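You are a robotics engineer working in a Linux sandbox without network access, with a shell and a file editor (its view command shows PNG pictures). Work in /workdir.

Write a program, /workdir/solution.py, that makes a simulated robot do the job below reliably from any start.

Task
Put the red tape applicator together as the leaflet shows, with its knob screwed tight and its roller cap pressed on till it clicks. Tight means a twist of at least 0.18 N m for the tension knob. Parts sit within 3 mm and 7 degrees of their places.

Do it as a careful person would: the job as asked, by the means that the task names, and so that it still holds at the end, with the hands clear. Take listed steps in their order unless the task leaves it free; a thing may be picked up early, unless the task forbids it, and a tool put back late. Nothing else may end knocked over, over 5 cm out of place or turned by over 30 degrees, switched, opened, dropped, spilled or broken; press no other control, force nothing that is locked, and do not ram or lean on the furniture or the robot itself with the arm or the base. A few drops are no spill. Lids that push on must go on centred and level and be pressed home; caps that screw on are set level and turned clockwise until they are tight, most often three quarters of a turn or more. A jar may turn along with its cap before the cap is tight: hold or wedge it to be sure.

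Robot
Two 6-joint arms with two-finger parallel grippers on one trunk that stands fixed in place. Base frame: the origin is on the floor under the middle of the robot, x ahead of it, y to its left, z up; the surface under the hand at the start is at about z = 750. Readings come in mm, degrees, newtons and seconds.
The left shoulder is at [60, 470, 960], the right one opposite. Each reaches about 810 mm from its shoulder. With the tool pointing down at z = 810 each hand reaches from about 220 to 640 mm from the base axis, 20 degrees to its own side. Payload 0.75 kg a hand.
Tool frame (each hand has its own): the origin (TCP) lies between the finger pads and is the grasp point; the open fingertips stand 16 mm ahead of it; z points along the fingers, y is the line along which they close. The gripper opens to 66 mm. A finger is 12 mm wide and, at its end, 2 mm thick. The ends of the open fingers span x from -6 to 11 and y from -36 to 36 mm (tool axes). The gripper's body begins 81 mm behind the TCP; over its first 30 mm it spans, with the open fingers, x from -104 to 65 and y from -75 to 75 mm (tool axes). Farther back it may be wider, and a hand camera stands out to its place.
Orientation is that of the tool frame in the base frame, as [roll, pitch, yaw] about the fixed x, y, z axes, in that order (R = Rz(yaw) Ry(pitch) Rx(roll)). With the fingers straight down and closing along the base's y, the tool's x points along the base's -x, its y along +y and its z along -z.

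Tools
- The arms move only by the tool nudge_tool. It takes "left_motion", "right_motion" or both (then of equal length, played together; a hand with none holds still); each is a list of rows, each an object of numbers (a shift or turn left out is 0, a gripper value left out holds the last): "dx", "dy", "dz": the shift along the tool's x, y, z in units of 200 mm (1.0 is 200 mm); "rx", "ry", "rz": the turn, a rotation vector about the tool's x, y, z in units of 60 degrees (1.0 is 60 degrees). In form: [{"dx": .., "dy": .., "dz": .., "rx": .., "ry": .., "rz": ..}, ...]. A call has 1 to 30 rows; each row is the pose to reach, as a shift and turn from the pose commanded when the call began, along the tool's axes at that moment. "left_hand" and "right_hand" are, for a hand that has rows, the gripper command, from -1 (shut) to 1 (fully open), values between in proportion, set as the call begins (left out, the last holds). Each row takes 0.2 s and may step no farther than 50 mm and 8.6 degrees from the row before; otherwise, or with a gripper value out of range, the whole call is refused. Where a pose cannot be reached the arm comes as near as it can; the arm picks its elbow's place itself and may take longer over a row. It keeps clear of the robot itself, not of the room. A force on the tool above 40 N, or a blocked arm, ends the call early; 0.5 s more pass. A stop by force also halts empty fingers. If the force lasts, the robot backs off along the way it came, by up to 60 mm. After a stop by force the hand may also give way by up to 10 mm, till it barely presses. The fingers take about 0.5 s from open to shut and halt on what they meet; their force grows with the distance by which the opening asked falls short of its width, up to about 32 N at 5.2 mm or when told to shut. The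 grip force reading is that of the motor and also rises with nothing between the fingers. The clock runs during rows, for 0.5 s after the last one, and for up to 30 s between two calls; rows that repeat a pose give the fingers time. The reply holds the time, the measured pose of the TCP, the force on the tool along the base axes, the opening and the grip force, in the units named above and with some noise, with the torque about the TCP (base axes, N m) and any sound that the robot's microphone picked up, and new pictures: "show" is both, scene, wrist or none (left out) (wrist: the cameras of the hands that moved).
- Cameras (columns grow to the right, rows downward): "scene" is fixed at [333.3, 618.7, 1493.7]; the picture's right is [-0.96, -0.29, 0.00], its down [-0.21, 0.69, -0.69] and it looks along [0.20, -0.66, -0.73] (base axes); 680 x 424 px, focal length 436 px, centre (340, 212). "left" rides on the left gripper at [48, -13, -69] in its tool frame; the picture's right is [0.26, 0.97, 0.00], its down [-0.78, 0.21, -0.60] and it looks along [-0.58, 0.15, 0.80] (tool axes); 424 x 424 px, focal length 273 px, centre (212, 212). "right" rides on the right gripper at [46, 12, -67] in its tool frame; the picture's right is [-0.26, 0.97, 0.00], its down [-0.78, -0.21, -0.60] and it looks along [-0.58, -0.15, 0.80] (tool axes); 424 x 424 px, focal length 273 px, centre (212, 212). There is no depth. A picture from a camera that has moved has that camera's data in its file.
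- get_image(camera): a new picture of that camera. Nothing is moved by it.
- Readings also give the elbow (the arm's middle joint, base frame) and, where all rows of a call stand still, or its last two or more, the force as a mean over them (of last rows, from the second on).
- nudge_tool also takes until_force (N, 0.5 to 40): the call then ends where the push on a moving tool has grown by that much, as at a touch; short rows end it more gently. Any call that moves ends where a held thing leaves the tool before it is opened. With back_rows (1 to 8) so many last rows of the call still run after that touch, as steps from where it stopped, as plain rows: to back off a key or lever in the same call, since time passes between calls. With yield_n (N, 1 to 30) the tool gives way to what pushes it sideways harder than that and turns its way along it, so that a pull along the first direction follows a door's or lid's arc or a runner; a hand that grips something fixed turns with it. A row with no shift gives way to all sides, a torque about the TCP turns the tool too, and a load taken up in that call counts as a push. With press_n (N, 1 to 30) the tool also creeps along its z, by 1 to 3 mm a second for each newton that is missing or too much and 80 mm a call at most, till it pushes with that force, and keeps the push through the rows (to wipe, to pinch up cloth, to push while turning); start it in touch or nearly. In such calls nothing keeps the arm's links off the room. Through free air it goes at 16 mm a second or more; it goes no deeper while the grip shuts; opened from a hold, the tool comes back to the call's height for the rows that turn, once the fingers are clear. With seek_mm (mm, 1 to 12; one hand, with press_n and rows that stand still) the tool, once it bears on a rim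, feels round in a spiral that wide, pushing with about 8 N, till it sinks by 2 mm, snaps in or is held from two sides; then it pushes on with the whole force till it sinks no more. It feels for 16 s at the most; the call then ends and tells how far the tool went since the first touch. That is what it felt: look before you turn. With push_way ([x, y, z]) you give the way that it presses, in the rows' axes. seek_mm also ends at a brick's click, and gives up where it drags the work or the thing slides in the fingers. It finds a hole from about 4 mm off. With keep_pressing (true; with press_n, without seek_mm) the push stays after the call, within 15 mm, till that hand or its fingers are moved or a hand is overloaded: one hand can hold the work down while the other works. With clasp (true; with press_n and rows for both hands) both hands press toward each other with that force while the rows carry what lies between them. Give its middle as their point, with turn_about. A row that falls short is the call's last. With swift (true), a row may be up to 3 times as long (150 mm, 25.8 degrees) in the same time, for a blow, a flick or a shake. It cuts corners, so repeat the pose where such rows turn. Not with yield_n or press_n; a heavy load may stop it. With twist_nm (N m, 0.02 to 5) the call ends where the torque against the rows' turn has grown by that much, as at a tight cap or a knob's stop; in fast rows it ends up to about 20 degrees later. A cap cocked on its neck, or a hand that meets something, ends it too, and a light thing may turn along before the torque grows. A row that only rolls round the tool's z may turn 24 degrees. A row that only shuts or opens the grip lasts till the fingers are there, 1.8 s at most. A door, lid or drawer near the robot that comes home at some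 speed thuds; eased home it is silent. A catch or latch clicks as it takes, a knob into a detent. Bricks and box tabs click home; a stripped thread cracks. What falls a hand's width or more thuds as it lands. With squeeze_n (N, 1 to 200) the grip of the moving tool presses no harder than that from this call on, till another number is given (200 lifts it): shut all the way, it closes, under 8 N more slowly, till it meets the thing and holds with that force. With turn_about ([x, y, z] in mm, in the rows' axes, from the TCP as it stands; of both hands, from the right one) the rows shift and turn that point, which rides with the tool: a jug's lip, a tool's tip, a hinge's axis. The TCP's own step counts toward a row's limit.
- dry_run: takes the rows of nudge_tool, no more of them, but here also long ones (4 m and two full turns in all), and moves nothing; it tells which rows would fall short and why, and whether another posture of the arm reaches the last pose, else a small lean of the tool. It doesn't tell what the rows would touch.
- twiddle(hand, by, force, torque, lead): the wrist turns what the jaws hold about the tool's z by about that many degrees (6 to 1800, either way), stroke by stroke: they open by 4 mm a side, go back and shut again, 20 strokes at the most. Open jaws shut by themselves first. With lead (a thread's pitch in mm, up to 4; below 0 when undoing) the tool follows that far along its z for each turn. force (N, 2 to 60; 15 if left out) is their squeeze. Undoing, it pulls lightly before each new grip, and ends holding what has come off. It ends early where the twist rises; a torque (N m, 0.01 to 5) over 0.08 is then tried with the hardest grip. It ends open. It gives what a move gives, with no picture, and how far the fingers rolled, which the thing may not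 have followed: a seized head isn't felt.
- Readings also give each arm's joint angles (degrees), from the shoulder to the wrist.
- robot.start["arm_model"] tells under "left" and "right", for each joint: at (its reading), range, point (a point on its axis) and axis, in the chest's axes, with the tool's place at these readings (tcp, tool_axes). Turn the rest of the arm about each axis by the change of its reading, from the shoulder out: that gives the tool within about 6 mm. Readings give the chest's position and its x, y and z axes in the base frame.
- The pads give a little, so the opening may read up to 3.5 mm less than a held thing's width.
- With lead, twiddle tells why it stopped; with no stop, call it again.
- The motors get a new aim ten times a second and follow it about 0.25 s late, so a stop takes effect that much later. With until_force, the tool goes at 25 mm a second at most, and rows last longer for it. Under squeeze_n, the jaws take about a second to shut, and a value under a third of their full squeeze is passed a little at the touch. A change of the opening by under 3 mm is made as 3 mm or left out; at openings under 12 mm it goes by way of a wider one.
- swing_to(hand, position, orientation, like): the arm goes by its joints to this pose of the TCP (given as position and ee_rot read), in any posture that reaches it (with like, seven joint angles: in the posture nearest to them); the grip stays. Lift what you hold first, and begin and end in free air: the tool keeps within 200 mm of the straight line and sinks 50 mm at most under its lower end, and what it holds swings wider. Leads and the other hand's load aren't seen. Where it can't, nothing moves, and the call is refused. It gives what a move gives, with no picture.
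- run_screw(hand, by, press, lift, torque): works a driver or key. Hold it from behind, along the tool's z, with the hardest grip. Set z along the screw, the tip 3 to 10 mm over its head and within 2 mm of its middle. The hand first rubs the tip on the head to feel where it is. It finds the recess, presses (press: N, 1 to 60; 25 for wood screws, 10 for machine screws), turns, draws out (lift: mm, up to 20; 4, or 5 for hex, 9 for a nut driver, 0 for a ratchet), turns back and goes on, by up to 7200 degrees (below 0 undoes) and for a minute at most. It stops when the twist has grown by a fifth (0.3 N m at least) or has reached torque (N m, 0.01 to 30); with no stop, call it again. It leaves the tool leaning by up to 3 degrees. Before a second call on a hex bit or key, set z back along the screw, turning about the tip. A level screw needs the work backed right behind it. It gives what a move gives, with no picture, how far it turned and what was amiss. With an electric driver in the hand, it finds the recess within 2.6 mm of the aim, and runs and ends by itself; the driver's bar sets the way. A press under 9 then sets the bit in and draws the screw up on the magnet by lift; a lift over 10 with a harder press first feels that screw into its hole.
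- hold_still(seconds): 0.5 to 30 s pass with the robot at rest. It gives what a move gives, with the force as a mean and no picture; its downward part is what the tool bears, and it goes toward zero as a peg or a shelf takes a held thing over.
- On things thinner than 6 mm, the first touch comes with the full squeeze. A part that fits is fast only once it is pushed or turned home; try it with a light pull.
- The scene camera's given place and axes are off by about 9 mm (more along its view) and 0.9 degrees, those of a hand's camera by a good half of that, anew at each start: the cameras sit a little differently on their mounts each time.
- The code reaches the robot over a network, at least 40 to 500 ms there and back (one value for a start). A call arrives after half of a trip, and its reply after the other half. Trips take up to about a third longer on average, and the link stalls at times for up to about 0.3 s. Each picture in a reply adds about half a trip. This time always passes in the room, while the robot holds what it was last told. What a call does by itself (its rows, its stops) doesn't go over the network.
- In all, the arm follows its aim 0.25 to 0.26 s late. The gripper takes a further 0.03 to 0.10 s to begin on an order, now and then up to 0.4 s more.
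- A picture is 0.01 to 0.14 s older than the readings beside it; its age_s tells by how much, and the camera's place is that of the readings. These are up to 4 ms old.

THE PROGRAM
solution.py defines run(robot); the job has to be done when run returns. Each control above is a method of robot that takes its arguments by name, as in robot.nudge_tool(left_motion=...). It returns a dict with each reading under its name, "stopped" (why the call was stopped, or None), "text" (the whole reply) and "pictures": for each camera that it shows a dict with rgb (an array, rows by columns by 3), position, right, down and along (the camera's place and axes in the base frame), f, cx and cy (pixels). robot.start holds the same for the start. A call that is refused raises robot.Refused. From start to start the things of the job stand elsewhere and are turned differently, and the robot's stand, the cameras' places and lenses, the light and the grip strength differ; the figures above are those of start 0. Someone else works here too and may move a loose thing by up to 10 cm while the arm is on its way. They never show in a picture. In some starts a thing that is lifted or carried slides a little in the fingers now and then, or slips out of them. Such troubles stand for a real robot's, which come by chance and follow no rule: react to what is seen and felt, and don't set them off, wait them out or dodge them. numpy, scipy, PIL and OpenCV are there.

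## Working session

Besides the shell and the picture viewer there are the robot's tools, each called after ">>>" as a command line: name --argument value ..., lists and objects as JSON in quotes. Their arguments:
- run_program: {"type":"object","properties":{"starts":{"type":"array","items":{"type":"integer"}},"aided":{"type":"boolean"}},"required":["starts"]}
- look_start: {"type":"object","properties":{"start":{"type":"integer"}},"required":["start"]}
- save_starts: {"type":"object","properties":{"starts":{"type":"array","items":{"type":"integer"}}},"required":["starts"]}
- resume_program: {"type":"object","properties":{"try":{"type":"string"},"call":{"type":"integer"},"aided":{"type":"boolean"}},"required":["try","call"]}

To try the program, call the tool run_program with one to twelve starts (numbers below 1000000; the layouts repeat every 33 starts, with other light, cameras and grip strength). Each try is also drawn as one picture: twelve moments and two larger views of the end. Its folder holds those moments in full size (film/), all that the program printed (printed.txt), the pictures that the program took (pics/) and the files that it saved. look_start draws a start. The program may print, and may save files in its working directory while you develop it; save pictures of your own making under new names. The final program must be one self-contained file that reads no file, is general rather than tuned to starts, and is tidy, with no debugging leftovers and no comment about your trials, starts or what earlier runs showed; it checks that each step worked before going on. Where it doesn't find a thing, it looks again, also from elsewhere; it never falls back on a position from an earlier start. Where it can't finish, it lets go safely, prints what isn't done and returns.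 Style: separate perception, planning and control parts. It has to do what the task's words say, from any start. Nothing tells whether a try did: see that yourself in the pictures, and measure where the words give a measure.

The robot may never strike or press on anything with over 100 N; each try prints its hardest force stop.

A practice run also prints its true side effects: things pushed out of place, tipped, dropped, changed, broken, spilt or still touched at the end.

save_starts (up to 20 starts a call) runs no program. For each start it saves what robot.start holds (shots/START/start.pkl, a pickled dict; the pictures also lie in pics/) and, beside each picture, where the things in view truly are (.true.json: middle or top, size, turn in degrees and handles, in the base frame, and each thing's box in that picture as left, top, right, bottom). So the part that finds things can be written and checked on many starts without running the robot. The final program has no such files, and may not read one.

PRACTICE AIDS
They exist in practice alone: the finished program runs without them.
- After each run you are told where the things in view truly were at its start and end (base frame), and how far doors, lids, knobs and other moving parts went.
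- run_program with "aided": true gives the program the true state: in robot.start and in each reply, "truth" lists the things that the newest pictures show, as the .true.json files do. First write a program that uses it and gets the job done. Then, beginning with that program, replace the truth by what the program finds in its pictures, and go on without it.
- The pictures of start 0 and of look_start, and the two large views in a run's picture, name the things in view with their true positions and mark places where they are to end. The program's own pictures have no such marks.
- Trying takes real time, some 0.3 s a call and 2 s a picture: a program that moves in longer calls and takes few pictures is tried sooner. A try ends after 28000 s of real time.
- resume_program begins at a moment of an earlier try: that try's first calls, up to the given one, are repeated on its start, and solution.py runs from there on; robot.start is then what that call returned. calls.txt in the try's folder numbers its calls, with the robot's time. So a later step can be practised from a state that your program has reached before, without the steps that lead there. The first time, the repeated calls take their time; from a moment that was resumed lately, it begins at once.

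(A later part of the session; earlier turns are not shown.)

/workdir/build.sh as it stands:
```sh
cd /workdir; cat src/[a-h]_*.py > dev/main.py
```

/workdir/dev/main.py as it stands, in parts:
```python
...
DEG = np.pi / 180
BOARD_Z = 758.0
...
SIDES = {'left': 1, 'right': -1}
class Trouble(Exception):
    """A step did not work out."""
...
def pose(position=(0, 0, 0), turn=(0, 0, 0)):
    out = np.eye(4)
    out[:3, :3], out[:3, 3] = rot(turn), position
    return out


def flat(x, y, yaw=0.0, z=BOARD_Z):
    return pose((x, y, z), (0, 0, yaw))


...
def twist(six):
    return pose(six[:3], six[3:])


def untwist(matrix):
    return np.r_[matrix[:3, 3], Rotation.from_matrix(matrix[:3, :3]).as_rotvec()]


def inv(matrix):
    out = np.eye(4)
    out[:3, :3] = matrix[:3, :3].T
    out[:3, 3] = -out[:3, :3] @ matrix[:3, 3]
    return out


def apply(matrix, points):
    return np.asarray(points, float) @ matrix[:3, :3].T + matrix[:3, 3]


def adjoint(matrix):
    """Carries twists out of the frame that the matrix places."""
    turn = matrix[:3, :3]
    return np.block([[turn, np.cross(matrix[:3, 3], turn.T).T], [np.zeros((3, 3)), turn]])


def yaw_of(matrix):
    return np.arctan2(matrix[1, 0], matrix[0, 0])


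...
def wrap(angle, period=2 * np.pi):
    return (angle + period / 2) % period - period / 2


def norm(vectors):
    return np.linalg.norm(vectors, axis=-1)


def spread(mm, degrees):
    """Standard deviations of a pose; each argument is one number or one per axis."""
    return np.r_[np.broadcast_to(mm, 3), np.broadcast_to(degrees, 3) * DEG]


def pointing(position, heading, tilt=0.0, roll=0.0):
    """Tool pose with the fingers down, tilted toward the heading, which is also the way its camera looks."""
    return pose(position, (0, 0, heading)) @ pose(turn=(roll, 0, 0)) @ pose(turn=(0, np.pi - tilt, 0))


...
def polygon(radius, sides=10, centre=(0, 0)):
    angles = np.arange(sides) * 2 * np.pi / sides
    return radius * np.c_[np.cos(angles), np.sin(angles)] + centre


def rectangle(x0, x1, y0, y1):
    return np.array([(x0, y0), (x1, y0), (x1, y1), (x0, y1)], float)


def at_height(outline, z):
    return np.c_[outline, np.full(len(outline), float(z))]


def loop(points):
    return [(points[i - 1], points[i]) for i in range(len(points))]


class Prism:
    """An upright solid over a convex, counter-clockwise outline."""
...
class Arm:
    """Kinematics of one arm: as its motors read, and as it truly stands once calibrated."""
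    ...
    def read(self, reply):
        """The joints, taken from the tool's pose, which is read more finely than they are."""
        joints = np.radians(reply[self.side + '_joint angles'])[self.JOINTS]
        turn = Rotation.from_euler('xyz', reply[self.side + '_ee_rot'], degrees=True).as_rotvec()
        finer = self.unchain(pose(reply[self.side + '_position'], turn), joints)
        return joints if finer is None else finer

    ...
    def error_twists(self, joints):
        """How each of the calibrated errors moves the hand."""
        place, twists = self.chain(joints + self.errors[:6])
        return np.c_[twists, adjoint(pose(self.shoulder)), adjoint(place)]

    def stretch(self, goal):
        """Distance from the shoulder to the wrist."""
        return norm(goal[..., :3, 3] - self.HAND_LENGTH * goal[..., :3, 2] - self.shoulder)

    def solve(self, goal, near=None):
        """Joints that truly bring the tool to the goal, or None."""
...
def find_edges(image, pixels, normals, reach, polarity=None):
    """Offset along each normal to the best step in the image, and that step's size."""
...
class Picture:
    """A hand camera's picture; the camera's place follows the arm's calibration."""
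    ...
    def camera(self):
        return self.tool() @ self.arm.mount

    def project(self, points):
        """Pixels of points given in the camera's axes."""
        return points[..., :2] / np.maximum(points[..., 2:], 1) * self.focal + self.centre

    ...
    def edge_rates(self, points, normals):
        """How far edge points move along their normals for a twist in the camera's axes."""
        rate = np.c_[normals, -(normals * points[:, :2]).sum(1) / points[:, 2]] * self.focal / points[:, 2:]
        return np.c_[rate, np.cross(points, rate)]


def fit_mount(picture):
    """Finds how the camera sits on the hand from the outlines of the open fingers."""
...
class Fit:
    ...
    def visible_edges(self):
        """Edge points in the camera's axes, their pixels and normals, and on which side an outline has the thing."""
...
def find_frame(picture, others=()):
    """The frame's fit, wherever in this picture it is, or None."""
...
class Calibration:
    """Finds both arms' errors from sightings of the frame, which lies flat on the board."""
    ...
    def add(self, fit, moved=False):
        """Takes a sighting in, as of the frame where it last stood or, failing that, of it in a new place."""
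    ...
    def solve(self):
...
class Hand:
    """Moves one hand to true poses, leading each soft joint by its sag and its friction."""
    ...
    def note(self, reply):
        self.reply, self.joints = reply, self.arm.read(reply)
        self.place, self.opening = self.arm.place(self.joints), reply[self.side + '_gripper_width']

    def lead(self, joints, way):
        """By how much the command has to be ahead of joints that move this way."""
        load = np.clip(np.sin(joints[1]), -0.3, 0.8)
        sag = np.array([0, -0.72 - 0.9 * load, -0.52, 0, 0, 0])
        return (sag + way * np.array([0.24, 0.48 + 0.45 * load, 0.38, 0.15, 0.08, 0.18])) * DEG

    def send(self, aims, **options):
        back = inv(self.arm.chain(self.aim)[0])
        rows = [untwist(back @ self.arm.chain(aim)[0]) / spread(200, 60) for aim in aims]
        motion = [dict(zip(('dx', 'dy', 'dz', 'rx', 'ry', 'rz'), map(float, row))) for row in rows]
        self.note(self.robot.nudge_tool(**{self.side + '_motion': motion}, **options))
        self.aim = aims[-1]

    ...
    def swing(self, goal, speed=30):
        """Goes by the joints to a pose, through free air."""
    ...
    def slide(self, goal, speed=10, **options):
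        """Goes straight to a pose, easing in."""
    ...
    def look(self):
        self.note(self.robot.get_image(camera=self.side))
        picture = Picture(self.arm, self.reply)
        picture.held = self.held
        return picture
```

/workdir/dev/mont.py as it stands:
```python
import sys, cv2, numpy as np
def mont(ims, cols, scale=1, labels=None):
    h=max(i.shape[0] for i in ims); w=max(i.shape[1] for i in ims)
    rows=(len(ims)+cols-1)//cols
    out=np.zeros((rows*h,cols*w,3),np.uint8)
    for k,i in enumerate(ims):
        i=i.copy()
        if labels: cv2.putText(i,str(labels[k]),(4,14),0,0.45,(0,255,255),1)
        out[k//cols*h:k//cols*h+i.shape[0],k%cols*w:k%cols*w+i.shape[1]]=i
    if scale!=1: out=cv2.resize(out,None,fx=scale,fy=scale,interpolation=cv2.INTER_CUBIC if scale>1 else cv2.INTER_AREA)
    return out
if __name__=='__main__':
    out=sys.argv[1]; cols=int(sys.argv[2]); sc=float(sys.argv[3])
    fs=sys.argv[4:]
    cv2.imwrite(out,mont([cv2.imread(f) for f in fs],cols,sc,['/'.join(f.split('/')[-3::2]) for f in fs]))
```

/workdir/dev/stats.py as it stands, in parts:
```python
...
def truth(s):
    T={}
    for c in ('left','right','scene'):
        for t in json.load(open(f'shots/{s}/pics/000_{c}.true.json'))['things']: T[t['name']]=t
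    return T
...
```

```bash
cd /workdir; cat > src/e_planning.py <<'E'


# ---------------------------------------------------------------- planning

REACH = 598.0


def azimuth(arm, point):
    x, y = np.asarray(point)[:2] - arm.shoulder[:2]
    return np.arctan2(y, x)


def view_poses(arm, point, distance, lowest, rolls=(0,)):
    """Tool poses from which the point shows above the fingers, those that look most steeply first."""
    ray = arm.mount[:3, :3] @ (0, -0.41, 0.912)
    found = []
    for turn, tilt, roll in product(range(-90, 91, 15), range(-15, 41, 5), rolls):
        place = pointing((0, 0, 0), azimuth(arm, point) + turn * DEG, tilt * DEG, roll * DEG)
        place[:3, 3] = point - place[:3, :3] @ (arm.mount[:3, 3] + distance * ray)
        x, y, z = place[:3, 3]
        if 240 < arm.stretch(place) < REACH - 8 and z > lowest and x > 190 and y * SIDES[arm.side] > -120:
            found.append((np.arccos(-place[2, :3] @ ray) + 0.1 * abs(turn * DEG), place))
    return [place for _, place in sorted(found, key=lambda entry: entry[0])]


def view_pose(arm, point, distance, lowest=BOARD_Z + 110):
    for farther in range(0, 400, 30):
        for place in view_poses(arm, point, distance + farther, lowest):
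            if arm.solve(place) is not None:
                return place
    raise Trouble('no view of a place can be reached')


def telling_views(calibration, arm, point, count):
    """Views of the frame that together tell most about this arm's errors."""
    options = []
    for distance in range(230, 560, 40):
        if len(options) < 60:
            for place in view_poses(arm, point, distance, BOARD_Z + 130, (-15, 0, 15))[::4]:
                joints = arm.solve(place)
                if joints is not None and place[0, 3] < 480:
                    twists = np.c_[-arm.error_twists(joints), adjoint(calibration.stands[-1])[:, (0, 1, 5)]]
                    blur = spread(0.4, 0.15) * distance / 230
                    options.append((place, joints, adjoint(pose(-point)) @ twists / blur[:, None]))
    first = 18 * calibration.arms.index(arm)
    index = np.r_[first:first + 18, -3:0]
    known, chosen = np.linalg.inv(calibration.covariance[np.ix_(index, index)]), []
    for _ in range(min(count, len(options))):
        chosen.append(max(options, key=lambda option: np.linalg.slogdet(known + option[2].T @ option[2])[1]))
        known = known + chosen[-1][2].T @ chosen[-1][2]
    return [place for place, _, _ in sorted(chosen, key=lambda option: option[1][5])]
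E
sh build.sh
cat > dev/rec.py <<'E'
"""dev: wraps the robot and records all replies"""
import pickle, sys, numpy as np
NAMES={'applicator frame':'frame','brake ring':'ring','tape hub':'hub','parcel tape':'tape','pressure collar':'collar','tension knob':'knob','press roller':'roller','roller cap':'cap','tear bar':'bar','palm grip':'grip','slotted holder':'holder','applicator board':'board'}
class Rec:
    def __init__(s,r):
        s._r=r; s.Refused=r.Refused; s.start=r.start; s.log=[('start',{},r.start)]; s.truth={}; s.up(r.start); s.tag=''
    def up(s,r):
        for t in r.get('truth') or []:
            if t['name'] in NAMES: s.truth[NAMES[t['name']]]=t
        r['known']=dict(s.truth)
    def __getattr__(s,n):
        f=getattr(s._r,n)
        def g(**k):
            r=f(**k); s.up(r); r['tag']=s.tag; s.log.append((n,k,r)); return r
        return g
    def save(s,f='log.pkl'): pickle.dump(s.log,open(f,'wb'))
E
cat > solution.py <<'E'
import sys; sys.path.insert(0,'/workdir/dev')
from main import *; from rec import *
np.set_printoptions(precision=2,suppress=True,linewidth=170)
def run(robot):
    R=Rec(robot); sys.stdout=open('out.txt','w')
    try: go(R)
    finally: R.save(); sys.stdout.flush()
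def go(R):
    H={s:Hand(R,s) for s in SIDES}; cal=Calibration(h.arm for h in H.values())
    for h in H.values(): h.arm.mount,q=fit_mount(Picture(h.arm,R.start))
    park=lambda h: h.swing(pointing((290,420*SIDES[h.side],1010),0))
    park(H['right']); pics=[]
    for s,h in H.items():
        R.tag='survey'
        for x,y in ((290,80),(520,60),(540,230),(500,400),(280,410),(290,250)):
            h.swing(view_pose(h.arm,np.array([x,y*SIDES[s],BOARD_Z]),330,BOARD_Z+170)); pics.append(h.look())
            f=find_frame(pics[-1])
            if f: print(s,x,y,f.count,f.support,cal.add(f),cal.cost)
        park(h)
    for s,h in H.items():
        R.tag='cal'
        for P in telling_views(cal,h.arm,cal.stands[-1][:3,3]+(0,0,20),5):
            h.swing(P); f=find_frame(h.look())
            print(s,P[:3,3],f and (f.count,f.support,cal.add(f),cal.cost))
        park(h)
    print(len(cal.stands),cal.stands[-1][:3,3],R.truth['frame']['centre'],R.log[-1][2]['t'])
    for s,h in H.items():
        for n,t in list(R.truth.items()):
            c=np.array(t['centre'],float)
            if n in ('frame','board','holder') or (c[1]>0)!=(s=='left'): continue
            R.tag='close '+n
            try:
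                h.swing(view_pose(h.arm,c,150 if n not in('hub','tape') else 200,BOARD_Z+80)); h.look()
                V=view_poses(h.arm,c,190,BOARD_Z+80); V=[v for v in V if h.arm.solve(v) is not None]
                if V: h.swing(V[int(len(V)*.85)]); h.look()
            except Trouble as e: print(n,e)
        park(h)
    pickle.dump({s:(h.arm.errors,h.arm.mount) for s,h in H.items()},open('cal.pkl','wb'))
    print('t',R.log[-1][2]['t'])
E
cat > dev/t3.py <<'E'
import sys,pickle,time; sys.path.insert(0,'/workdir/dev')
from main import *
st=pickle.load(open('shots/0/start.pkl','rb')); a=Arm(st,'left')
for x,y in ((290,80),(520,60),(540,230),(500,400),(280,410),(290,250)):
    t=time.time(); P=view_pose(a,np.array([x,y,BOARD_Z]),330,BOARD_Z+170); print(P[:3,3].round(),P[:3,2].round(2),np.degrees(a.solve(P)).round(),time.time()-t)
E
python dev/t3.py
```

```text
[ 297.   57. 1010.] [-0.09  0.15 -0.98] [ 60.  33.  52.   0. 105.   1.] 0.012513875961303711
[ 468.   99. 1003.] [ 0.13 -0.12 -0.98] [42. 34. 51. -0. 85.  1.] 0.011313199996948242
[ 519.  234. 1011.] [ 0. -0. -1.] [27. 34. 49. -0. 97.  1.] 0.013085603713989258
[ 522.  391. 1010.] [-0.17  0.03 -0.98] [ 10.  31.  56.   0. 104.   1.] 0.012704610824584961
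[ 301.  398. 1010.] [-0.17  0.05 -0.98] [ 16. -13. 114.   0.  89.   1.] 0.013198614120483398
[ 303.  230. 1010.] [-0.13  0.12 -0.98] [45.  4. 95.  0. 91.  1.] 0.011525630950927734
```

>>> run_program --starts '[0,12,13,24]' --aided true

```text
start 0: the program crashed; ended at 10 s after 3 calls; force stops 0; side effects: none; picture: runs/009_start0/film.png
truly, at the start (base frame, mm): applicator frame middle [590.0, -32.0, 799.0], turned 76.0 degrees; brake ring middle [393.0, 70.0, 762.0], turned 36.0 degrees; tape hub middle [611.0, 203.0, 784.0], turned -32.0 degrees; parcel tape middle [393.0, 282.0, 782.0], turned 0.0 degrees; pressure collar middle [440.0, 15.0, 762.0], turned -73.0 degrees; press roller middle [423.0, -209.0, 785.0], turned -177.0 degrees; tear bar middle [563.0, -255.0, 792.0], turned -90.0 degrees; palm grip middle [610.0, -175.0, 779.0], turned -130.0 degrees; tension knob middle [485.0, 65.0, 766.0], turned 125.0 degrees; roller cap middle [567.0, -332.0, 765.0], turned 1.0 degrees; applicator board middle [505.0, -20.0, 754.0], turned -90.0 degrees; slotted holder middle [565.0, -255.0, 768.0], turned -90.0 degrees
truly, at the end (base frame, mm): applicator frame middle [590.0, -32.0, 799.0], turned 76.0 degrees; brake ring middle [393.0, 70.0, 762.0], turned 36.0 degrees; tape hub middle [611.0, 203.0, 784.0], turned -32.0 degrees; parcel tape middle [393.0, 282.0, 782.0], turned 0.0 degrees; pressure collar middle [440.0, 15.0, 762.0], turned -73.0 degrees; press roller middle [423.0, -209.0, 785.0], turned -177.0 degrees; tear bar middle [563.0, -255.0, 792.0], turned -90.0 degrees; palm grip middle [610.0, -175.0, 779.0], turned -130.0 degrees; tension knob middle [485.0, 65.0, 766.0], turned 125.0 degrees; roller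 cap middle [567.0, -332.0, 765.0], turned 1.0 degrees; applicator board middle [505.0, -20.0, 754.0], turned -90.0 degrees; slotted holder middle [565.0, -255.0, 768.0], turned -90.0 degrees
Traceback (most recent call last):
  File "solution.py", line 6, in run
    try: go(R)
         ~~^^^
  File "solution.py", line 16, in go
    h.swing(view_pose(h.arm,np.array([x,y*SIDES[s],BOARD_Z]),330,BOARD_Z+170)); pics.append(h.look())
                                                                                            ~~~~~~^^
  File "/workdir/dev/main.py", line 695, in look
    self.note(self.robot.get_image(camera=self.side))
    ~~~~~~~~~^^^^^^^^^^^^^^^^^^^^^^^^^^^^^^^^^^^^^^^^
  File "/workdir/dev/main.py", line 638, in note
    self.reply, self.joints = reply, self.arm.read(reply)
                                     ~~~~~~~~~~~~~^^^^^^^
  File "/workdir/dev/main.py", line 259, in read
    joints = np.radians(reply[self.side + '_joint angles'])[self.JOINTS]
                        ~~~~~^^^^^^^^^^^^^^^^^^^^^^^^^^^^^
KeyError: 'left_joint angles'

start 12: the program crashed; ended at 9 s after 3 calls; force stops 0; side effects: none; picture: runs/009_start12/film.png
truly, at the start (base frame, mm): applicator frame middle [558.0, 52.0, 799.0], turned 87.0 degrees; brake ring middle [463.0, 102.0, 762.0], turned -58.0 degrees; tape hub middle [558.0, 216.0, 784.0], turned -90.0 degrees; parcel tape middle [432.0, 297.0, 782.0], turned 99.0 degrees; pressure collar middle [638.0, 255.0, 762.0], turned 132.0 degrees; press roller middle [644.0, -103.0, 785.0], turned 144.0 degrees; tear bar middle [568.0, -189.0, 792.0], turned -90.0 degrees; palm grip middle [584.0, -275.0, 779.0], turned 4.0 degrees; tension knob middle [448.0, 41.0, 766.0], turned -167.0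 degrees; roller cap middle [487.0, -180.0, 765.0], turned -87.0 degrees; slotted holder middle [570.0, -189.0, 768.0], turned -90.0 degrees; applicator board middle [511.0, 46.0, 754.0], turned -90.0 degrees
truly, at the end (base frame, mm): applicator frame middle [558.0, 52.0, 799.0], turned 87.0 degrees; brake ring middle [463.0, 102.0, 762.0], turned -58.0 degrees; tape hub middle [558.0, 216.0, 784.0], turned -90.0 degrees; parcel tape middle [432.0, 297.0, 782.0], turned 99.0 degrees; pressure collar middle [638.0, 255.0, 762.0], turned 132.0 degrees; press roller middle [644.0, -103.0, 785.0], turned 144.0 degrees; tear bar middle [568.0, -189.0, 792.0], turned -90.0 degrees; palm grip middle [584.0, -275.0, 779.0], turned 4.0 degrees; tension knob middle [448.0, 41.0, 766.0], turned -167.0 degrees; roller cap middle [487.0, -180.0, 765.0], turned -87.0 degrees; applicator board middle [511.0, 46.0, 754.0], turned -90.0 degrees; slotted holder middle [570.0, -189.0, 768.0], turned -90.0 degrees
Traceback (most recent call last):
  File "solution.py", line 6, in run
    try: go(R)
         ~~^^^
  File "solution.py", line 16, in go
    h.swing(view_pose(h.arm,np.array([x,y*SIDES[s],BOARD_Z]),330,BOARD_Z+170)); pics.append(h.look())
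                                                                                            ~~~~~~^^
  File "/workdir/dev/main.py", line 695, in look
    self.note(self.robot.get_image(camera=self.side))
    ~~~~~~~~~^^^^^^^^^^^^^^^^^^^^^^^^^^^^^^^^^^^^^^^^
  File "/workdir/dev/main.py", line 638, in note
    self.reply, self.joints = reply, self.arm.read(reply)
                                     ~~~~~~~~~~~~~^^^^^^^
  File "/workdir/dev/main.py", line 259, in read
    joints = np.radians(reply[self.side + '_joint angles'])[self.JOINTS]
                        ~~~~~^^^^^^^^^^^^^^^^^^^^^^^^^^^^^
KeyError: 'left_joint angles'

start 13: the program crashed; ended at 8 s after 3 calls; force stops 0; side effects: none; picture: runs/009_start13/film.png
truly, at the start (base frame, mm): applicator frame middle [407.0, -66.0, 799.0], turned -2.0 degrees; brake ring middle [583.0, 91.0, 762.0], turned -165.0 degrees; tape hub middle [336.0, 83.0, 784.0], turned -148.0 degrees; parcel tape middle [491.0, 204.0, 782.0], turned 159.0 degrees; pressure collar middle [601.0, 34.0, 762.0], turned 178.0 degrees; press roller middle [377.0, -359.0, 785.0], turned 83.0 degrees; tear bar middle [510.0, -326.0, 792.0], turned -90.0 degrees; palm grip middle [438.0, -346.0, 779.0], turned -32.0 degrees; tension knob middle [582.0, -46.0, 766.0], turned -178.0 degrees; roller cap middle [324.0, -249.0, 765.0], turned -132.0 degrees; applicator board middle [452.0, -91.0, 754.0], turned -90.0 degrees; slotted holder middle [511.0, -326.0, 768.0], turned -90.0 degrees
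truly, at the end (base frame, mm): applicator frame middle [407.0, -66.0, 799.0], turned -2.0 degrees; brake ring middle [583.0, 91.0, 762.0], turned -165.0 degrees; tape hub middle [336.0, 83.0, 784.0], turned -148.0 degrees; parcel tape middle [491.0, 204.0, 782.0], turned 159.0 degrees; pressure collar middle [601.0, 34.0, 762.0], turned 178.0 degrees; press roller middle [377.0, -359.0, 785.0], turned 83.0 degrees; tear bar middle [510.0, -326.0, 792.0], turned -90.0 degrees; palm grip middle [438.0, -346.0, 779.0], turned -32.0 degrees; tension knob middle [582.0, -46.0, 766.0], turned -178.0 degrees; roller cap middle [324.0, -249.0, 765.0], turned -132.0 degrees; applicator board middle [452.0, -91.0, 754.0], turned -90.0 degrees; slotted holder middle [511.0, -326.0, 768.0], turned -90.0 degrees
Traceback (most recent call last):
  File "solution.py", line 6, in run
    try: go(R)
         ~~^^^
  File "solution.py", line 16, in go
    h.swing(view_pose(h.arm,np.array([x,y*SIDES[s],BOARD_Z]),330,BOARD_Z+170)); pics.append(h.look())
                                                                                            ~~~~~~^^
  File "/workdir/dev/main.py", line 695, in look
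    self.note(self.robot.get_image(camera=self.side))
    ~~~~~~~~~^^^^^^^^^^^^^^^^^^^^^^^^^^^^^^^^^^^^^^^^
  File "/workdir/dev/main.py", line 638, in note
    self.reply, self.joints = reply, self.arm.read(reply)
                                     ~~~~~~~~~~~~~^^^^^^^
  File "/workdir/dev/main.py", line 259, in read
    joints = np.radians(reply[self.side + '_joint angles'])[self.JOINTS]
                        ~~~~~^^^^^^^^^^^^^^^^^^^^^^^^^^^^^
KeyError: 'left_joint angles'

start 24: the program crashed; ended at 9 s after 3 calls; force stops 0; side effects: none; picture: runs/009_start24/film.png
truly, at the start (base frame, mm): applicator frame middle [383.0, -21.0, 799.0], turned -1.0 degrees; brake ring middle [345.0, 159.0, 762.0], turned -114.0 degrees; tape hub middle [458.0, 109.0, 784.0], turned 11.0 degrees; parcel tape middle [352.0, 360.0, 782.0], turned -39.0 degrees; pressure collar middle [612.0, 44.0, 762.0], turned -98.0 degrees; press roller middle [485.0, -272.0, 785.0], turned -109.0 degrees; tear bar middle [511.0, -203.0, 792.0], turned -91.0 degrees; palm grip middle [385.0, -172.0, 779.0], turned -77.0 degrees; tension knob middle [586.0, 95.0, 766.0], turned -72.0 degrees; roller cap middle [335.0, -123.0, 765.0], turned 33.0 degrees; slotted holder middle [513.0, -203.0, 768.0], turned -91.0 degrees; applicator board middle [456.0, 32.0, 754.0], turned -91.0 degrees
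truly, at the end (base frame, mm): applicator frame middle [383.0, -21.0, 799.0], turned -1.0 degrees; brake ring middle [345.0, 159.0, 762.0], turned -114.0 degrees; tape hub middle [458.0, 109.0, 784.0], turned 11.0 degrees; parcel tape middle [352.0, 360.0, 782.0], turned -39.0 degrees; pressure collar middle [612.0, 44.0, 762.0], turned -98.0 degrees; press roller middle [485.0, -272.0, 785.0], turned -109.0 degrees; tear bar middle [511.0, -203.0, 792.0], turned -91.0 degrees; palm grip middle [385.0, -172.0, 779.0], turned -77.0 degrees; tension knob middle [586.0, 95.0, 766.0], turned -72.0 degrees; roller cap middle [335.0, -123.0, 765.0], turned 33.0 degrees; applicator board middle [456.0, 32.0, 754.0], turned -91.0 degrees; slotted holder middle [513.0, -203.0, 768.0], turned -91.0 degrees
Traceback (most recent call last):
  File "solution.py", line 6, in run
    try: go(R)
         ~~^^^
  File "solution.py", line 16, in go
    h.swing(view_pose(h.arm,np.array([x,y*SIDES[s],BOARD_Z]),330,BOARD_Z+170)); pics.append(h.look())
                                                                                            ~~~~~~^^
  File "/workdir/dev/main.py", line 695, in look
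    self.note(self.robot.get_image(camera=self.side))
    ~~~~~~~~~^^^^^^^^^^^^^^^^^^^^^^^^^^^^^^^^^^^^^^^^
  File "/workdir/dev/main.py", line 638, in note
    self.reply, self.joints = reply, self.arm.read(reply)
                                     ~~~~~~~~~~~~~^^^^^^^
  File "/workdir/dev/main.py", line 259, in read
    joints = np.radians(reply[self.side + '_joint angles'])[self.JOINTS]
                        ~~~~~^^^^^^^^^^^^^^^^^^^^^^^^^^^^^
KeyError: 'left_joint angles'
```

```bash
cd /workdir; python - <<'E'
s=open('src/f_control.py').read()
s=s.replace("self.note(self.robot.get_image(camera=self.side))","self.send([self.aim], show='wrist')")
open('src/f_control.py','w').write(s)
E
sh build.sh; wc -l src/* dev/main.py
```

```text
  139 src/a_geometry.py
   50 src/b_things.py
  105 src/c_arm.py
  277 src/d_perception.py
   51 src/e_planning.py
   76 src/f_control.py
  698 dev/main.py
 1396 total
```

>>> run_program --starts '[12]' --aided true

```text
start 12: the program ran to its end; ended at 268 s after 92 calls; force stops 0; side effects: none; picture: runs/010_start12/film.png
truly, at the start (base frame, mm): applicator frame middle [558.0, 52.0, 799.0], turned 87.0 degrees; brake ring middle [463.0, 102.0, 762.0], turned -58.0 degrees; tape hub middle [558.0, 216.0, 784.0], turned -90.0 degrees; parcel tape middle [432.0, 297.0, 782.0], turned 99.0 degrees; pressure collar middle [638.0, 255.0, 762.0], turned 132.0 degrees; press roller middle [644.0, -103.0, 785.0], turned 144.0 degrees; tear bar middle [568.0, -189.0, 792.0], turned -90.0 degrees; palm grip middle [584.0, -275.0, 779.0], turned 4.0 degrees; tension knob middle [448.0, 41.0, 766.0], turned -167.0 degrees; roller cap middle [487.0, -180.0, 765.0], turned -87.0 degrees; slotted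 holder middle [570.0, -189.0, 768.0], turned -90.0 degrees; applicator board middle [511.0, 46.0, 754.0], turned -90.0 degrees
truly, at the end (base frame, mm): applicator frame middle [603.0, 10.0, 799.0], turned 85.0 degrees; brake ring middle [463.0, 102.0, 762.0], turned -58.0 degrees; tape hub middle [558.0, 216.0, 784.0], turned -90.0 degrees; parcel tape middle [432.0, 297.0, 782.0], turned 99.0 degrees; pressure collar middle [638.0, 255.0, 762.0], turned 132.0 degrees; press roller middle [644.0, -103.0, 785.0], turned 144.0 degrees; tear bar middle [568.0, -189.0, 792.0], turned -90.0 degrees; palm grip middle [584.0, -275.0, 779.0], turned 4.0 degrees; tension knob middle [448.0, 41.0, 766.0], turned -167.0 degrees; roller cap middle [487.0, -180.0, 765.0], turned -87.0 degrees; slotted holder middle [570.0, -189.0, 768.0], turned -90.0 degrees
truly, parts that move: flat cup carton first short base flap turns from 90 (shut) to 0 (open) degrees: 0.1 at the start, 0.1 to 0.1 on the way, 0.1 at the end; flat cup carton second long base flap turns from 90 (shut) to 0 (open) degrees: 0 at the start, 0 to 0 on the way, 0 at the end; flat sock carton second long base flap turns from 90 (shut) to 0 (open) degrees: -0 at the start, -0 to -0 on the way, -0 at the end; used tissue carton first short base flap turns from 90 (shut) to 0 (open) degrees: -8.8 at the start, -8.8 to -8.8 on the way, -8.8 at the end; flat sock carton first long base flap turns from 90 (shut) to 0 (open) degrees: 0 at the start, 0 to 0 on the way, 0 at the end; flat biscuit carton first long base flap turns from 90 (shut) to 0 (open) degrees: 0 at the start, 0 to 0 on the way, 0 at the end; used tissue carton first long base flap turns from 90 (shut) to 0 (open) degrees: -9.8 at the start,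 -9.8 to -9.8 on the way, -9.8 at the end; flat cup carton first long base flap turns from 90 (shut) to 0 (open) degrees: 0 at the start, 0 to 0 on the way, 0 at the end
```

```bash
cd /workdir; cat runs/010_start12/out.txt
```

```text
left 520 60 149 0.9328859060402684 True 1.0034062924453457
left 540 230 94 0.9468085106382979 False 1.0034062924453457
left 290 250 108 0.9074074074074074 True 9.544104029056928
right 290 80 109 0.981651376146789 True 10.642003296476325
right 520 60 106 0.9716981132075472 True 14.36091905765181
right 290 250 97 0.979381443298969 True 19.02251931562856
left [470.92 118.74 888.91] (154, 0.9155844155844156, True, np.float64(22.099718212604547))
left [470.92 118.74 888.91] (157, 0.8726114649681529, True, np.float64(22.97778900486824))
left [427.69 106.17 913.85] (177, 0.8983050847457628, True, np.float64(26.687236308745916))
left [461.41  21.25 898.14] (143, 0.993006993006993, True, np.float64(34.354427419996455))
left [461.41  21.25 898.14] (142, 0.9859154929577465, True, np.float64(36.425317417418555))
right [ 457.63 -214.82 1010.04] (104, 0.8269230769230769, True, np.float64(38.518677856649326))
right [ 448.11 -206.26 1011.96] (113, 0.9823008849557522, True, np.float64(39.150008988364625))
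right [438.02 -27.   940.47] (175, 0.9885714285714285, True, np.float64(50.157648434488195))
right [476.37   4.64 925.86] (154, 0.9805194805194806, True, np.float64(53.83695377675362))
right [476.37   4.64 925.86] (153, 0.9803921568627451, True, np.float64(55.9503299109323))
2 [602.99   8.81 758.  ] [603.0, 10.0, 799.0] 130.7
t 267.8
```

```bash
cd /workdir; cat > dev/load.py <<'E'
import sys,pickle,time; sys.path.insert(0,'/workdir/dev')
from main import *
from mont import mont
np.set_printoptions(precision=2,suppress=True,linewidth=170)
def load(run):
    L=pickle.load(open(f'/workdir/runs/{run}/log.pkl','rb')); cal=pickle.load(open(f'/workdir/runs/{run}/cal.pkl','rb'))
    arms={s:Arm(L[0][2],s) for s in SIDES}
    for s,a in arms.items(): a.errors,a.mount=cal[s]
    P=[]
    for i,(n,k,r) in enumerate(L):
        for s in SIDES:
            if s in r.get('pictures',{}):
                p=Picture(arms[s],r); p.tag=r.get('tag',''); p.known=r['known']; p.i=i; P.append(p)
    return P
def tp(t,z=BOARD_Z): return flat(*t['centre'][:2],t['yaw']*DEG,z)
def crop(p,pt,half=60,s=3,gain=1.3):
    u=p.project(apply(inv(p.camera()),pt)); x,y=np.clip(u.astype(int)-half,0,424-2*half)
    im=cv2.resize(np.clip(p.raw[y:y+2*half,x:x+2*half,::-1]*gain,0,255).astype(np.uint8),None,fx=s,fy=s,interpolation=cv2.INTER_CUBIC)
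    return im,np.array([x,y])
E
cat > dev/t4.py <<'E'
from load import *
P=load('010_start12'); ims=[]
for p in P:
    if p.tag.startswith('close'):
        n=p.tag[6:]; h=80 if n in('hub','tape','grip','bar') else 40
        ims.append(crop(p,p.known[n]['centre'],h,120/h*1.25)[0])
cv2.imwrite('v/a.png',mont(ims,5))
E
python dev/t4.py
```

```text
(no output)
```

View /workdir/v/a.png

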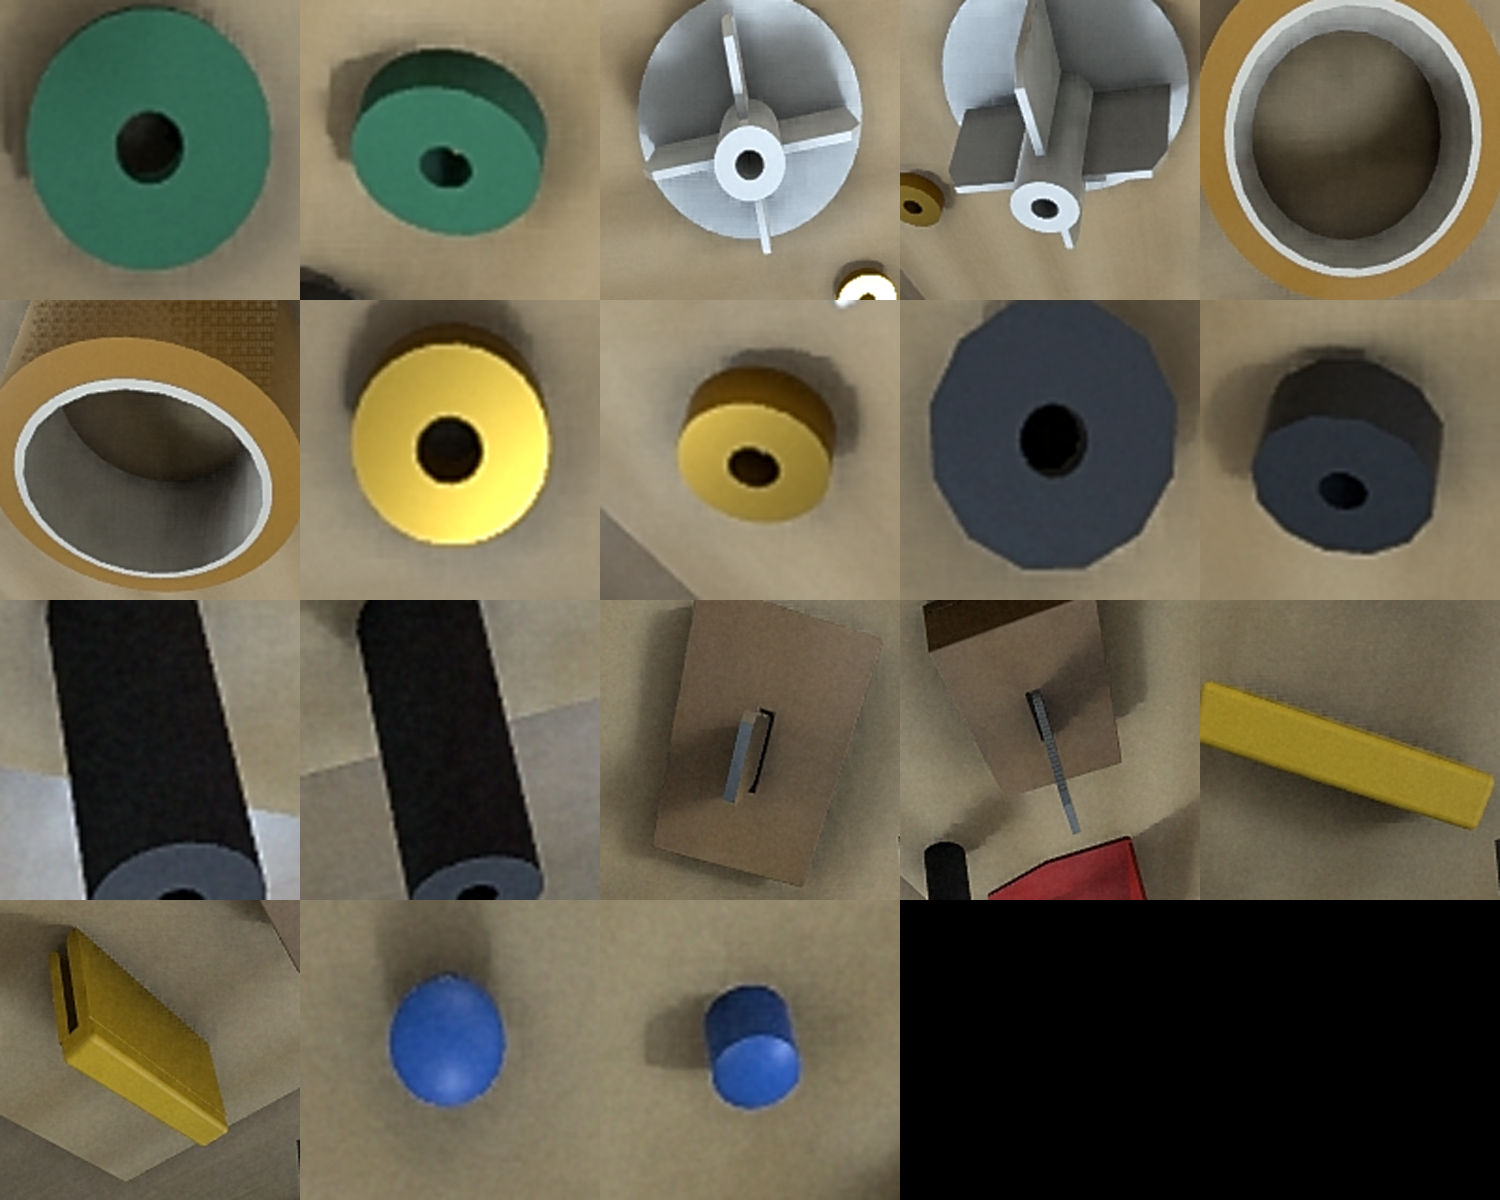

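```bash
cd /workdir; cat > src/b_things.py <<'E'


# ---------------------------------------------------------------- models of the things

class Shape:
    """A thing with its origin under its middle.

    solids: the prisms that have its colour; others: further ones; edges: the lines that show on it;
    rounds: (centre, radius, bottom, top) of round walls, whose outlines depend on the view;
    period: the turn after which it looks the same, 0 if round; tint: the mix of colours that sets it off.
    """

    def __init__(self, solids, edges, rounds=(), period=0, others=(), tint=None):
        self.solids, self.bodies, self.edges = solids, solids + list(others), np.array(edges, float)
        self.rounds, self.period, self.tint = rounds, period * DEG, tint
        self.corners = np.vstack([solid.corners for solid in self.bodies])
        self.height, self.radius = self.corners[:, 2].max(), norm(self.corners[:, :2]).max()

    def edges_from(self, eye):
        sides = []
        for centre, radius, bottom, top in self.rounds:
            x, y = eye[:2] - centre
            for way in (-1, 1):
                angle = np.arctan2(y, x) + way * np.arccos(min(1, radius / np.hypot(x, y)))
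                point = centre + radius * np.array([np.cos(angle), np.sin(angle)])
                sides.append(((*point, bottom), (*point, top)))
        return np.r_[self.edges, np.reshape(sides, (-1, 2, 3))]


def circle(radius, z, centre=(0, 0)):
    return loop(at_height(polygon(radius, 40 if radius > 20 else 24 if radius > 6 else 12, centre), z))


def round_shape(radius, height, *rims):
    edges = circle(radius, 0) + circle(radius, height) + [edge for rim in rims for edge in circle(rim, height)]
    solid = Prism(polygon(radius, 40 if radius > 20 else 24), 0, height)
    return Shape([solid], edges, [(np.zeros(2), radius, 0, height)])


def box_shape(length, width, height, marks=()):
    solid = Prism(rectangle(-length / 2, length / 2, -width / 2, width / 2), 0, height)
    return Shape([solid], solid.edges() + list(marks), period=180)


def knob_shape(radius, height, bore):
    solid = Prism(polygon(radius, 12), 0, height)
    return Shape([solid], solid.edges() + circle(bore, height), period=30)


def hub_shape(flange, thickness, boss, bore, fin, reach, top, shoulder, inset, height=53):
    solids = [Prism(polygon(flange, 40), 0, thickness), Prism(polygon(boss, 24), 0, height)]
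    solids += [Prism(outline, 0, z) for half, z in ((reach, shoulder), (inset, top))
               for outline in (rectangle(-half, half, -fin, fin), rectangle(-fin, fin, -half, half))]
    edges = circle(flange, thickness) + circle(flange, 0) + circle(boss, height) + circle(bore, height)
    for quarter, y in product(range(4), (-fin, fin)):
        line = apply(flat(0, 0, quarter * 90 * DEG, 0),
                     [(boss, y, top), (inset, y, top), (reach, y, shoulder), (reach, y, thickness)])
        edges += loop(line)[1:]
    return Shape(solids, edges, period=90)


SPINDLE, SPINDLE_TOP = np.array([-25.13, -11.37]), 83.0
PIN, PIN_TOP = np.array([58.03, 10.6]), 65.8
SOCKET, SOCKET_TOP = np.array([71.0, 41.7]), 19.7
NOTCH, NOTCH_FLOOR = np.array([-21.12, 50.0]), 55.67
PLATE_TOP = 2.85


def frame_shape():
    plate = np.array([(85, 51.25), (-85, 51.25), (-79.09, 0.74), (-57.02, -41.3), (-25.17, -51.25), (4.84, -39.28),
                      (72.65, 0.54), (85.3, 34.65)])
    socket = Prism(rectangle(57.15, 84.75, 36.28, 47.06), PLATE_TOP, SOCKET_TOP)
    wall = [(-80.8, PLATE_TOP), (-80.8, 61.67), (-57.53, 61.67), (-57.53, NOTCH_FLOOR), (15.29, NOTCH_FLOOR),
            (15.29, 61.67), (42.47, 61.67), (42.47, PLATE_TOP)]
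    inner, outer = (np.array([(x, y, z) for x, z in wall]) for y in (48.74, 51.25))
    edges = (loop(at_height(plate, PLATE_TOP)) + loop(at_height(plate, 0)) + socket.edges()[4:]
             + loop(at_height(rectangle(60.5, 81.5, 39.78, 43.67), SOCKET_TOP))
             + loop(inner)[1:] + loop(outer)[1:] + list(zip(inner, outer))[1:-1]
             + circle(3.15, SPINDLE_TOP, SPINDLE) + circle(2.12, PIN_TOP, PIN))
    solids = [Prism(plate, 0, PLATE_TOP), socket] + [
        Prism(rectangle(x0, x1, 48.74, 51.25), 0, top)
        for x0, x1, top in ((-80.8, 42.47, NOTCH_FLOOR), (-80.8, -57.53, 61.67), (15.29, 42.47, 61.67))]
    rods = [(SPINDLE, 3.83, 20, SPINDLE_TOP - 2), (PIN, 2.87, 20, PIN_TOP - 2)]
    others = [Prism(polygon(radius - 0.1, 12, centre), 0, top + 1) for centre, radius, _, top in rods]
    return Shape(solids, edges, rods, 360, others, (1, -1.5, 0.5))


SHAPES = {
    'frame': frame_shape(),
    'ring': round_shape(16, 8, 4.4),
    'hub': hub_shape(43, 3, 11, 4.4, 1.25, 37, 48, 40, 33),
    'tape': round_shape(50.5, 48, 38, 40.5),
    'collar': round_shape(13, 8, 4.4),
    'knob': knob_shape(16, 16, 4.3),
    'roller': round_shape(11, 54, 3.4),
    'cap': round_shape(7.5, 14),
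    'holder': box_shape(70, 50, 20),
    'bar': box_shape(20, 3, 60),
    'grip': box_shape(69.4, 12.4, 41.6),
}
E
sh build.sh; cat > dev/geo.py <<'E'
from load import *
import main
from scipy.optimize import least_squares
class G(Fit):
    def measure(s,pixels,normals,polarity,reach):
        o,g=find_edges(s.colour,pixels,normals,reach); return o,g>5
MAKE={'ring':(lambda r,h,b:round_shape(r,h,b),[16,8,4.4]),'collar':(lambda r,h,b:round_shape(r,h,b),[13,8,4.4]),'knob':(knob_shape,[16,16,4.3]),
'roller':(lambda r,h,b:round_shape(r,h,b),[11,54,3.4]),'cap':(round_shape,[7.5,14]),'tape':(round_shape,[50.5,48,38,40.5]),
'hub':(hub_shape,[43,3,11,4.4,1.25,37,48,40,33,53]),'holder':(box_shape,[70,50,20]),'grip':(box_shape,[69.4,12.4,41.6]),'bar':(box_shape,[20,3,60])}
def dist(P,E):
    a=E[:,0][None]; d=(E[:,1]-E[:,0])[None]; t=(((P[:,None]-a)*d).sum(2)/(d*d).sum(2)).clip(0,1); D=norm(P[:,None]-a-t[...,None]*d); i=D.argmin(1); return i,t[np.arange(len(P)),i]
runs=sys.argv[1].split(','); PP=[p for r in runs for p in load(r)]; ims=[]
for n in sys.argv[2:] or MAKE:
    mk,x=MAKE[n]; x=np.array(x,float); V=[p for p in PP if p.tag=='close '+(n if n!='holder' else 'bar')]; fits=[]
    SHAPES[n]=mk(*x)
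    for p in V:
        t=p.known[n]; best=None
        for dx,dy,da in product((-2,0,2),(-2,0,2),(0,15) if n=='knob' else (0,)):
            g=flat(dx,dy,0,0)@tp(t,BOARD_Z+(2 if n=='bar' else 0))@flat(0,0,da*DEG,0)
            f=G(p,n,g,spread((3,3,.7),(.2,.2,3) if n!='bar' else 3),[('holder',tp(p.known['holder']))] if n=='bar' else (),(3,))
            if best is None or f.support>best.support: best=f
        fits.append(best)
    for it,R in enumerate((3,3,2,2,1.5,1.5)):
        N=len(x); H=np.eye(N+6*len(fits))*1e-6; b=np.zeros(len(H)); H[range(N),range(N)]+=1
        for k,f in enumerate(fits):
            f.shape=mk(*x); pts,U,nm,pol=f.visible_edges(); o,ok=f.measure(U,nm,pol,R); seen=inv(f.camera)@f.place; eye=inv(seen)[:3,3]
            i,t=dist(apply(inv(seen),pts),f.shape.edges_from(eye)); Jm=np.zeros((len(U),N+6)); Jm[:,N:]=f.picture.edge_rates(pts,nm)@adjoint(seen)
            for j in range(N):
                e=np.zeros(N); e[j]=1e-3; E=mk(*(x+e)).edges_from(eye); Jm[:,j]=((f.picture.project(apply(seen,E[i,0]+t[:,None]*(E[i,1]-E[i,0])))-U)*nm).sum(1)/1e-3
            W=ok/(1+(o/(R*.3))**2)*4; ix=np.r_[0:N,N+6*k:N+6*k+6]; H[np.ix_(ix,ix)]+=Jm.T@(Jm*W[:,None]); b[ix]+=Jm.T@(W*o)
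            pr=spread((5,5,.5),(.15,.15,5) if n!='bar' else 3)**-2; e=untwist(inv(f.place)@flat(*f.place[:2,3],yaw_of(f.place),BOARD_Z+(3 if n=='bar' else 0))); H[ix[N:],ix[N:]]+=pr; b[ix[N:]]+=pr*e; f.o=o; f.U=U
        d=np.linalg.solve(H,b); x=x+d[:N]
        for k,f in enumerate(fits): f.place=f.place@twist(d[N+6*k:N+6*k+6])
    print(n,x,'med',np.array([np.median(abs(f.o)) for f in fits]),'z',np.array([f.place[2,3]-BOARD_Z for f in fits]),'yaw',np.array([wrap(yaw_of(f.place)-f.picture.known[n]['yaw']*DEG)/DEG for f in fits]).round())
    for f in fits[:2]:
        h=90 if n in('hub','tape','grip','bar','holder','roller') else 45; im,o=crop(f.picture,f.picture.known[n]['centre'],h,135/h)
        for u,oo in zip((f.U-o)*135/h,f.o): cv2.circle(im,(int(u[0]),int(u[1])),1,(0,255,0) if abs(oo)<.5 else (255,0,255),-1)
        ims.append(im)
cv2.imwrite('v/a.png',mont(ims,5))
E
OMP_NUM_THREADS=1 python dev/geo.py 010_start12
```

```text
ring [15.99  7.79  4.5 ] med [0.11 0.08] z [ 0. -0.] yaw [-1.  2.]
collar [13.09  7.87  4.46] med [0.1  0.08] z [ 0.14 -0.15] yaw [-0.  2.]
knob [16.07 15.12  4.31] med [0.08 0.26] z [ 0.12 -0.14] yaw [ 0. -1.]
roller [10.97 54.16  3.49] med [0.1  0.09] z [ 0.22 -0.21] yaw [ 2. -2.]
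cap [ 7.5  11.82] med [0.16 0.08] z [ 0.18 -0.19] yaw [0. 0.]
tape [50.47 47.77 37.82 40.68] med [0.12 0.19] z [ 0.23 -0.3 ] yaw [-0.  0.]
hub [43.72  0.   11.28  4.54  1.31 37.81 45.39 33.91 34.36 50.7 ] med [0.1  0.15] z [-0.25  0.32] yaw [-1. -0.]
holder [69.81 49.75 19.92] med [0.19 0.1 ] z [ 0.14 -0.15] yaw [-0. -0.]
grip [69.89 12.51 40.46] med [0.22 0.16] z [-0.31  0.35] yaw [-0. -0.]
bar [18.48  2.78 60.17] med [0.14 0.13] z [2.84 3.07] yaw [-1. -1.]
```

View /workdir/v/a.png

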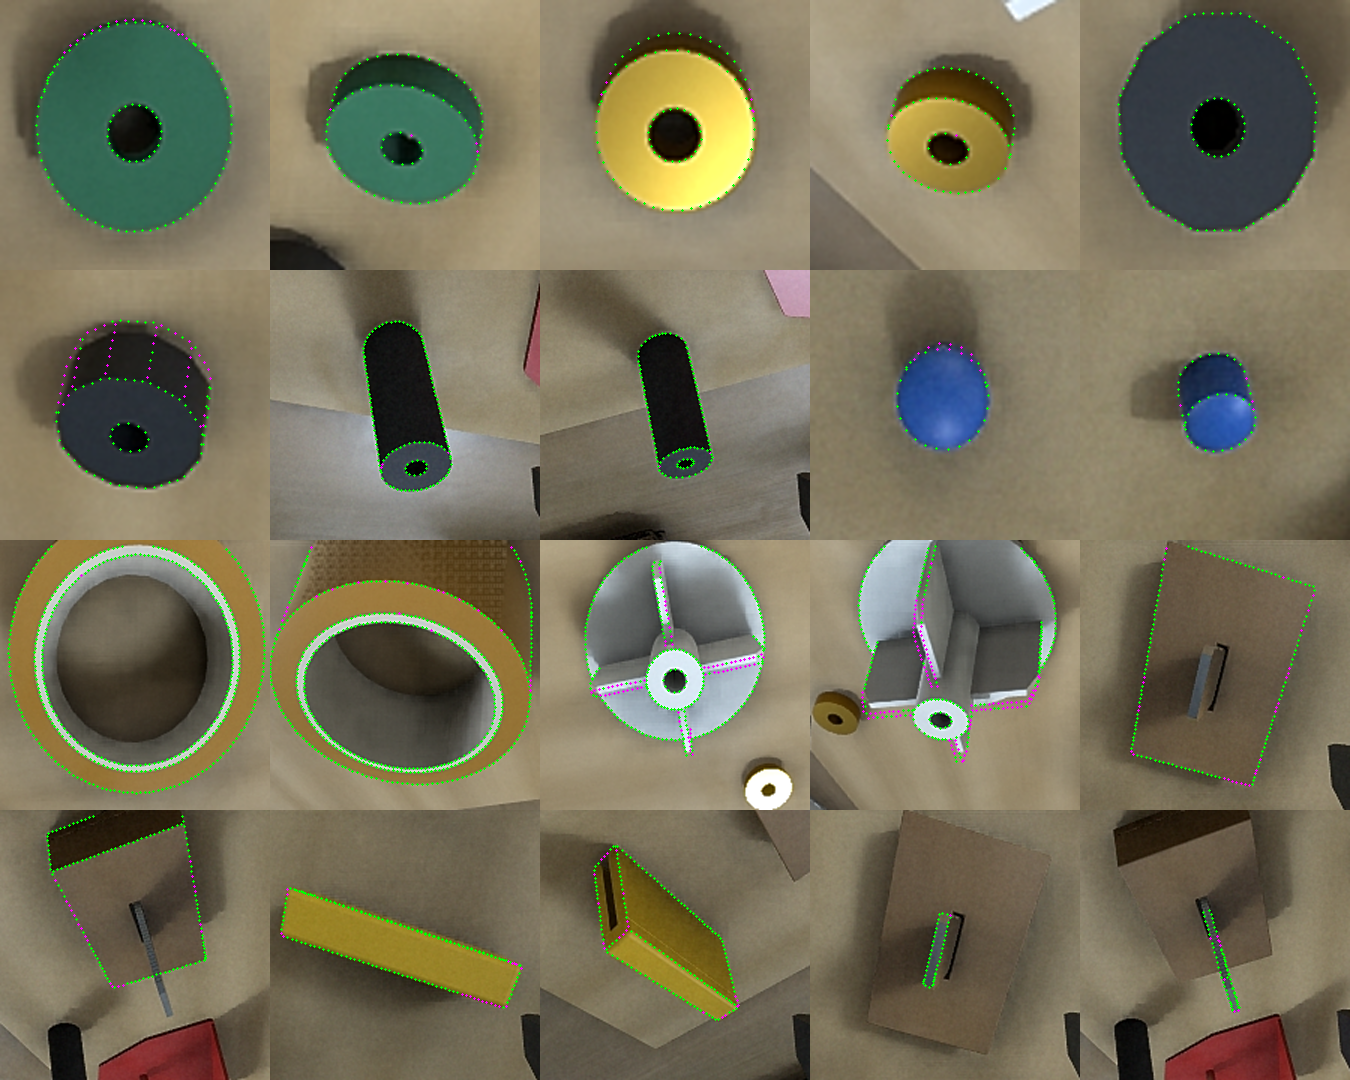

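```bash
cd /workdir; python - <<'E'
s=open('src/e_planning.py').read()
s=s.replace('''        chosen.append(max(options, key=lambda option: np.linalg.slogdet(known + option[2].T @ option[2])[1]))
''','''        chosen.append(options.pop(np.argmax([np.linalg.slogdet(known + rate.T @ rate)[1] for _, _, rate in options])))
''')
open('src/e_planning.py','w').write(s)
s=open('solution.py').read()
s=s.replace('''    pickle.dump({s:(h''','''    rng=np.random.default_rng(1); D=[]
    for s,h in H.items():
        R.tag='settle'
        for k in range(4):
            G=pointing((390+rng.normal()*15,(40+rng.normal()*15)*SIDES[s],885),rng.uniform(-1.5,.3)*SIDES[s]); h.swing(up(25)@pose(rng.normal(size=3)*[8,8,0])@G); h.slide(G,6)
            tq=h.arm.solve(G,h.joints); o=[]
            for it in range(7):
                miss=tq-h.joints; D.append((s,k,it,h.aim,h.joints,tq,h.reply['t'])); o.append('%.1f,%.1f,%.1f'%tuple(h.place[:3,3]-G[:3,3]))
                way=np.where(abs(miss)>np.array([.03,.06,.04,.2,.2,.3])*DEG,np.sign(miss),h.way)
                aim=h.aim+miss*.8*(way==np.sign(miss))+.7*(h.lead(tq,way)-h.lead(tq,h.way)); h.way=way
                h.send([aim]*2)
            print(s,' '.join(o))
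        park(h)
    pickle.dump(D,open('settle.pkl','wb'))
    pickle.dump({s:(h''')
s=s.replace("V[int(len(V)*.85)]","V[int(len(V)*.97)]")
open('solution.py','w').write(s)
E
sh build.sh
```

```text
(no output)
```

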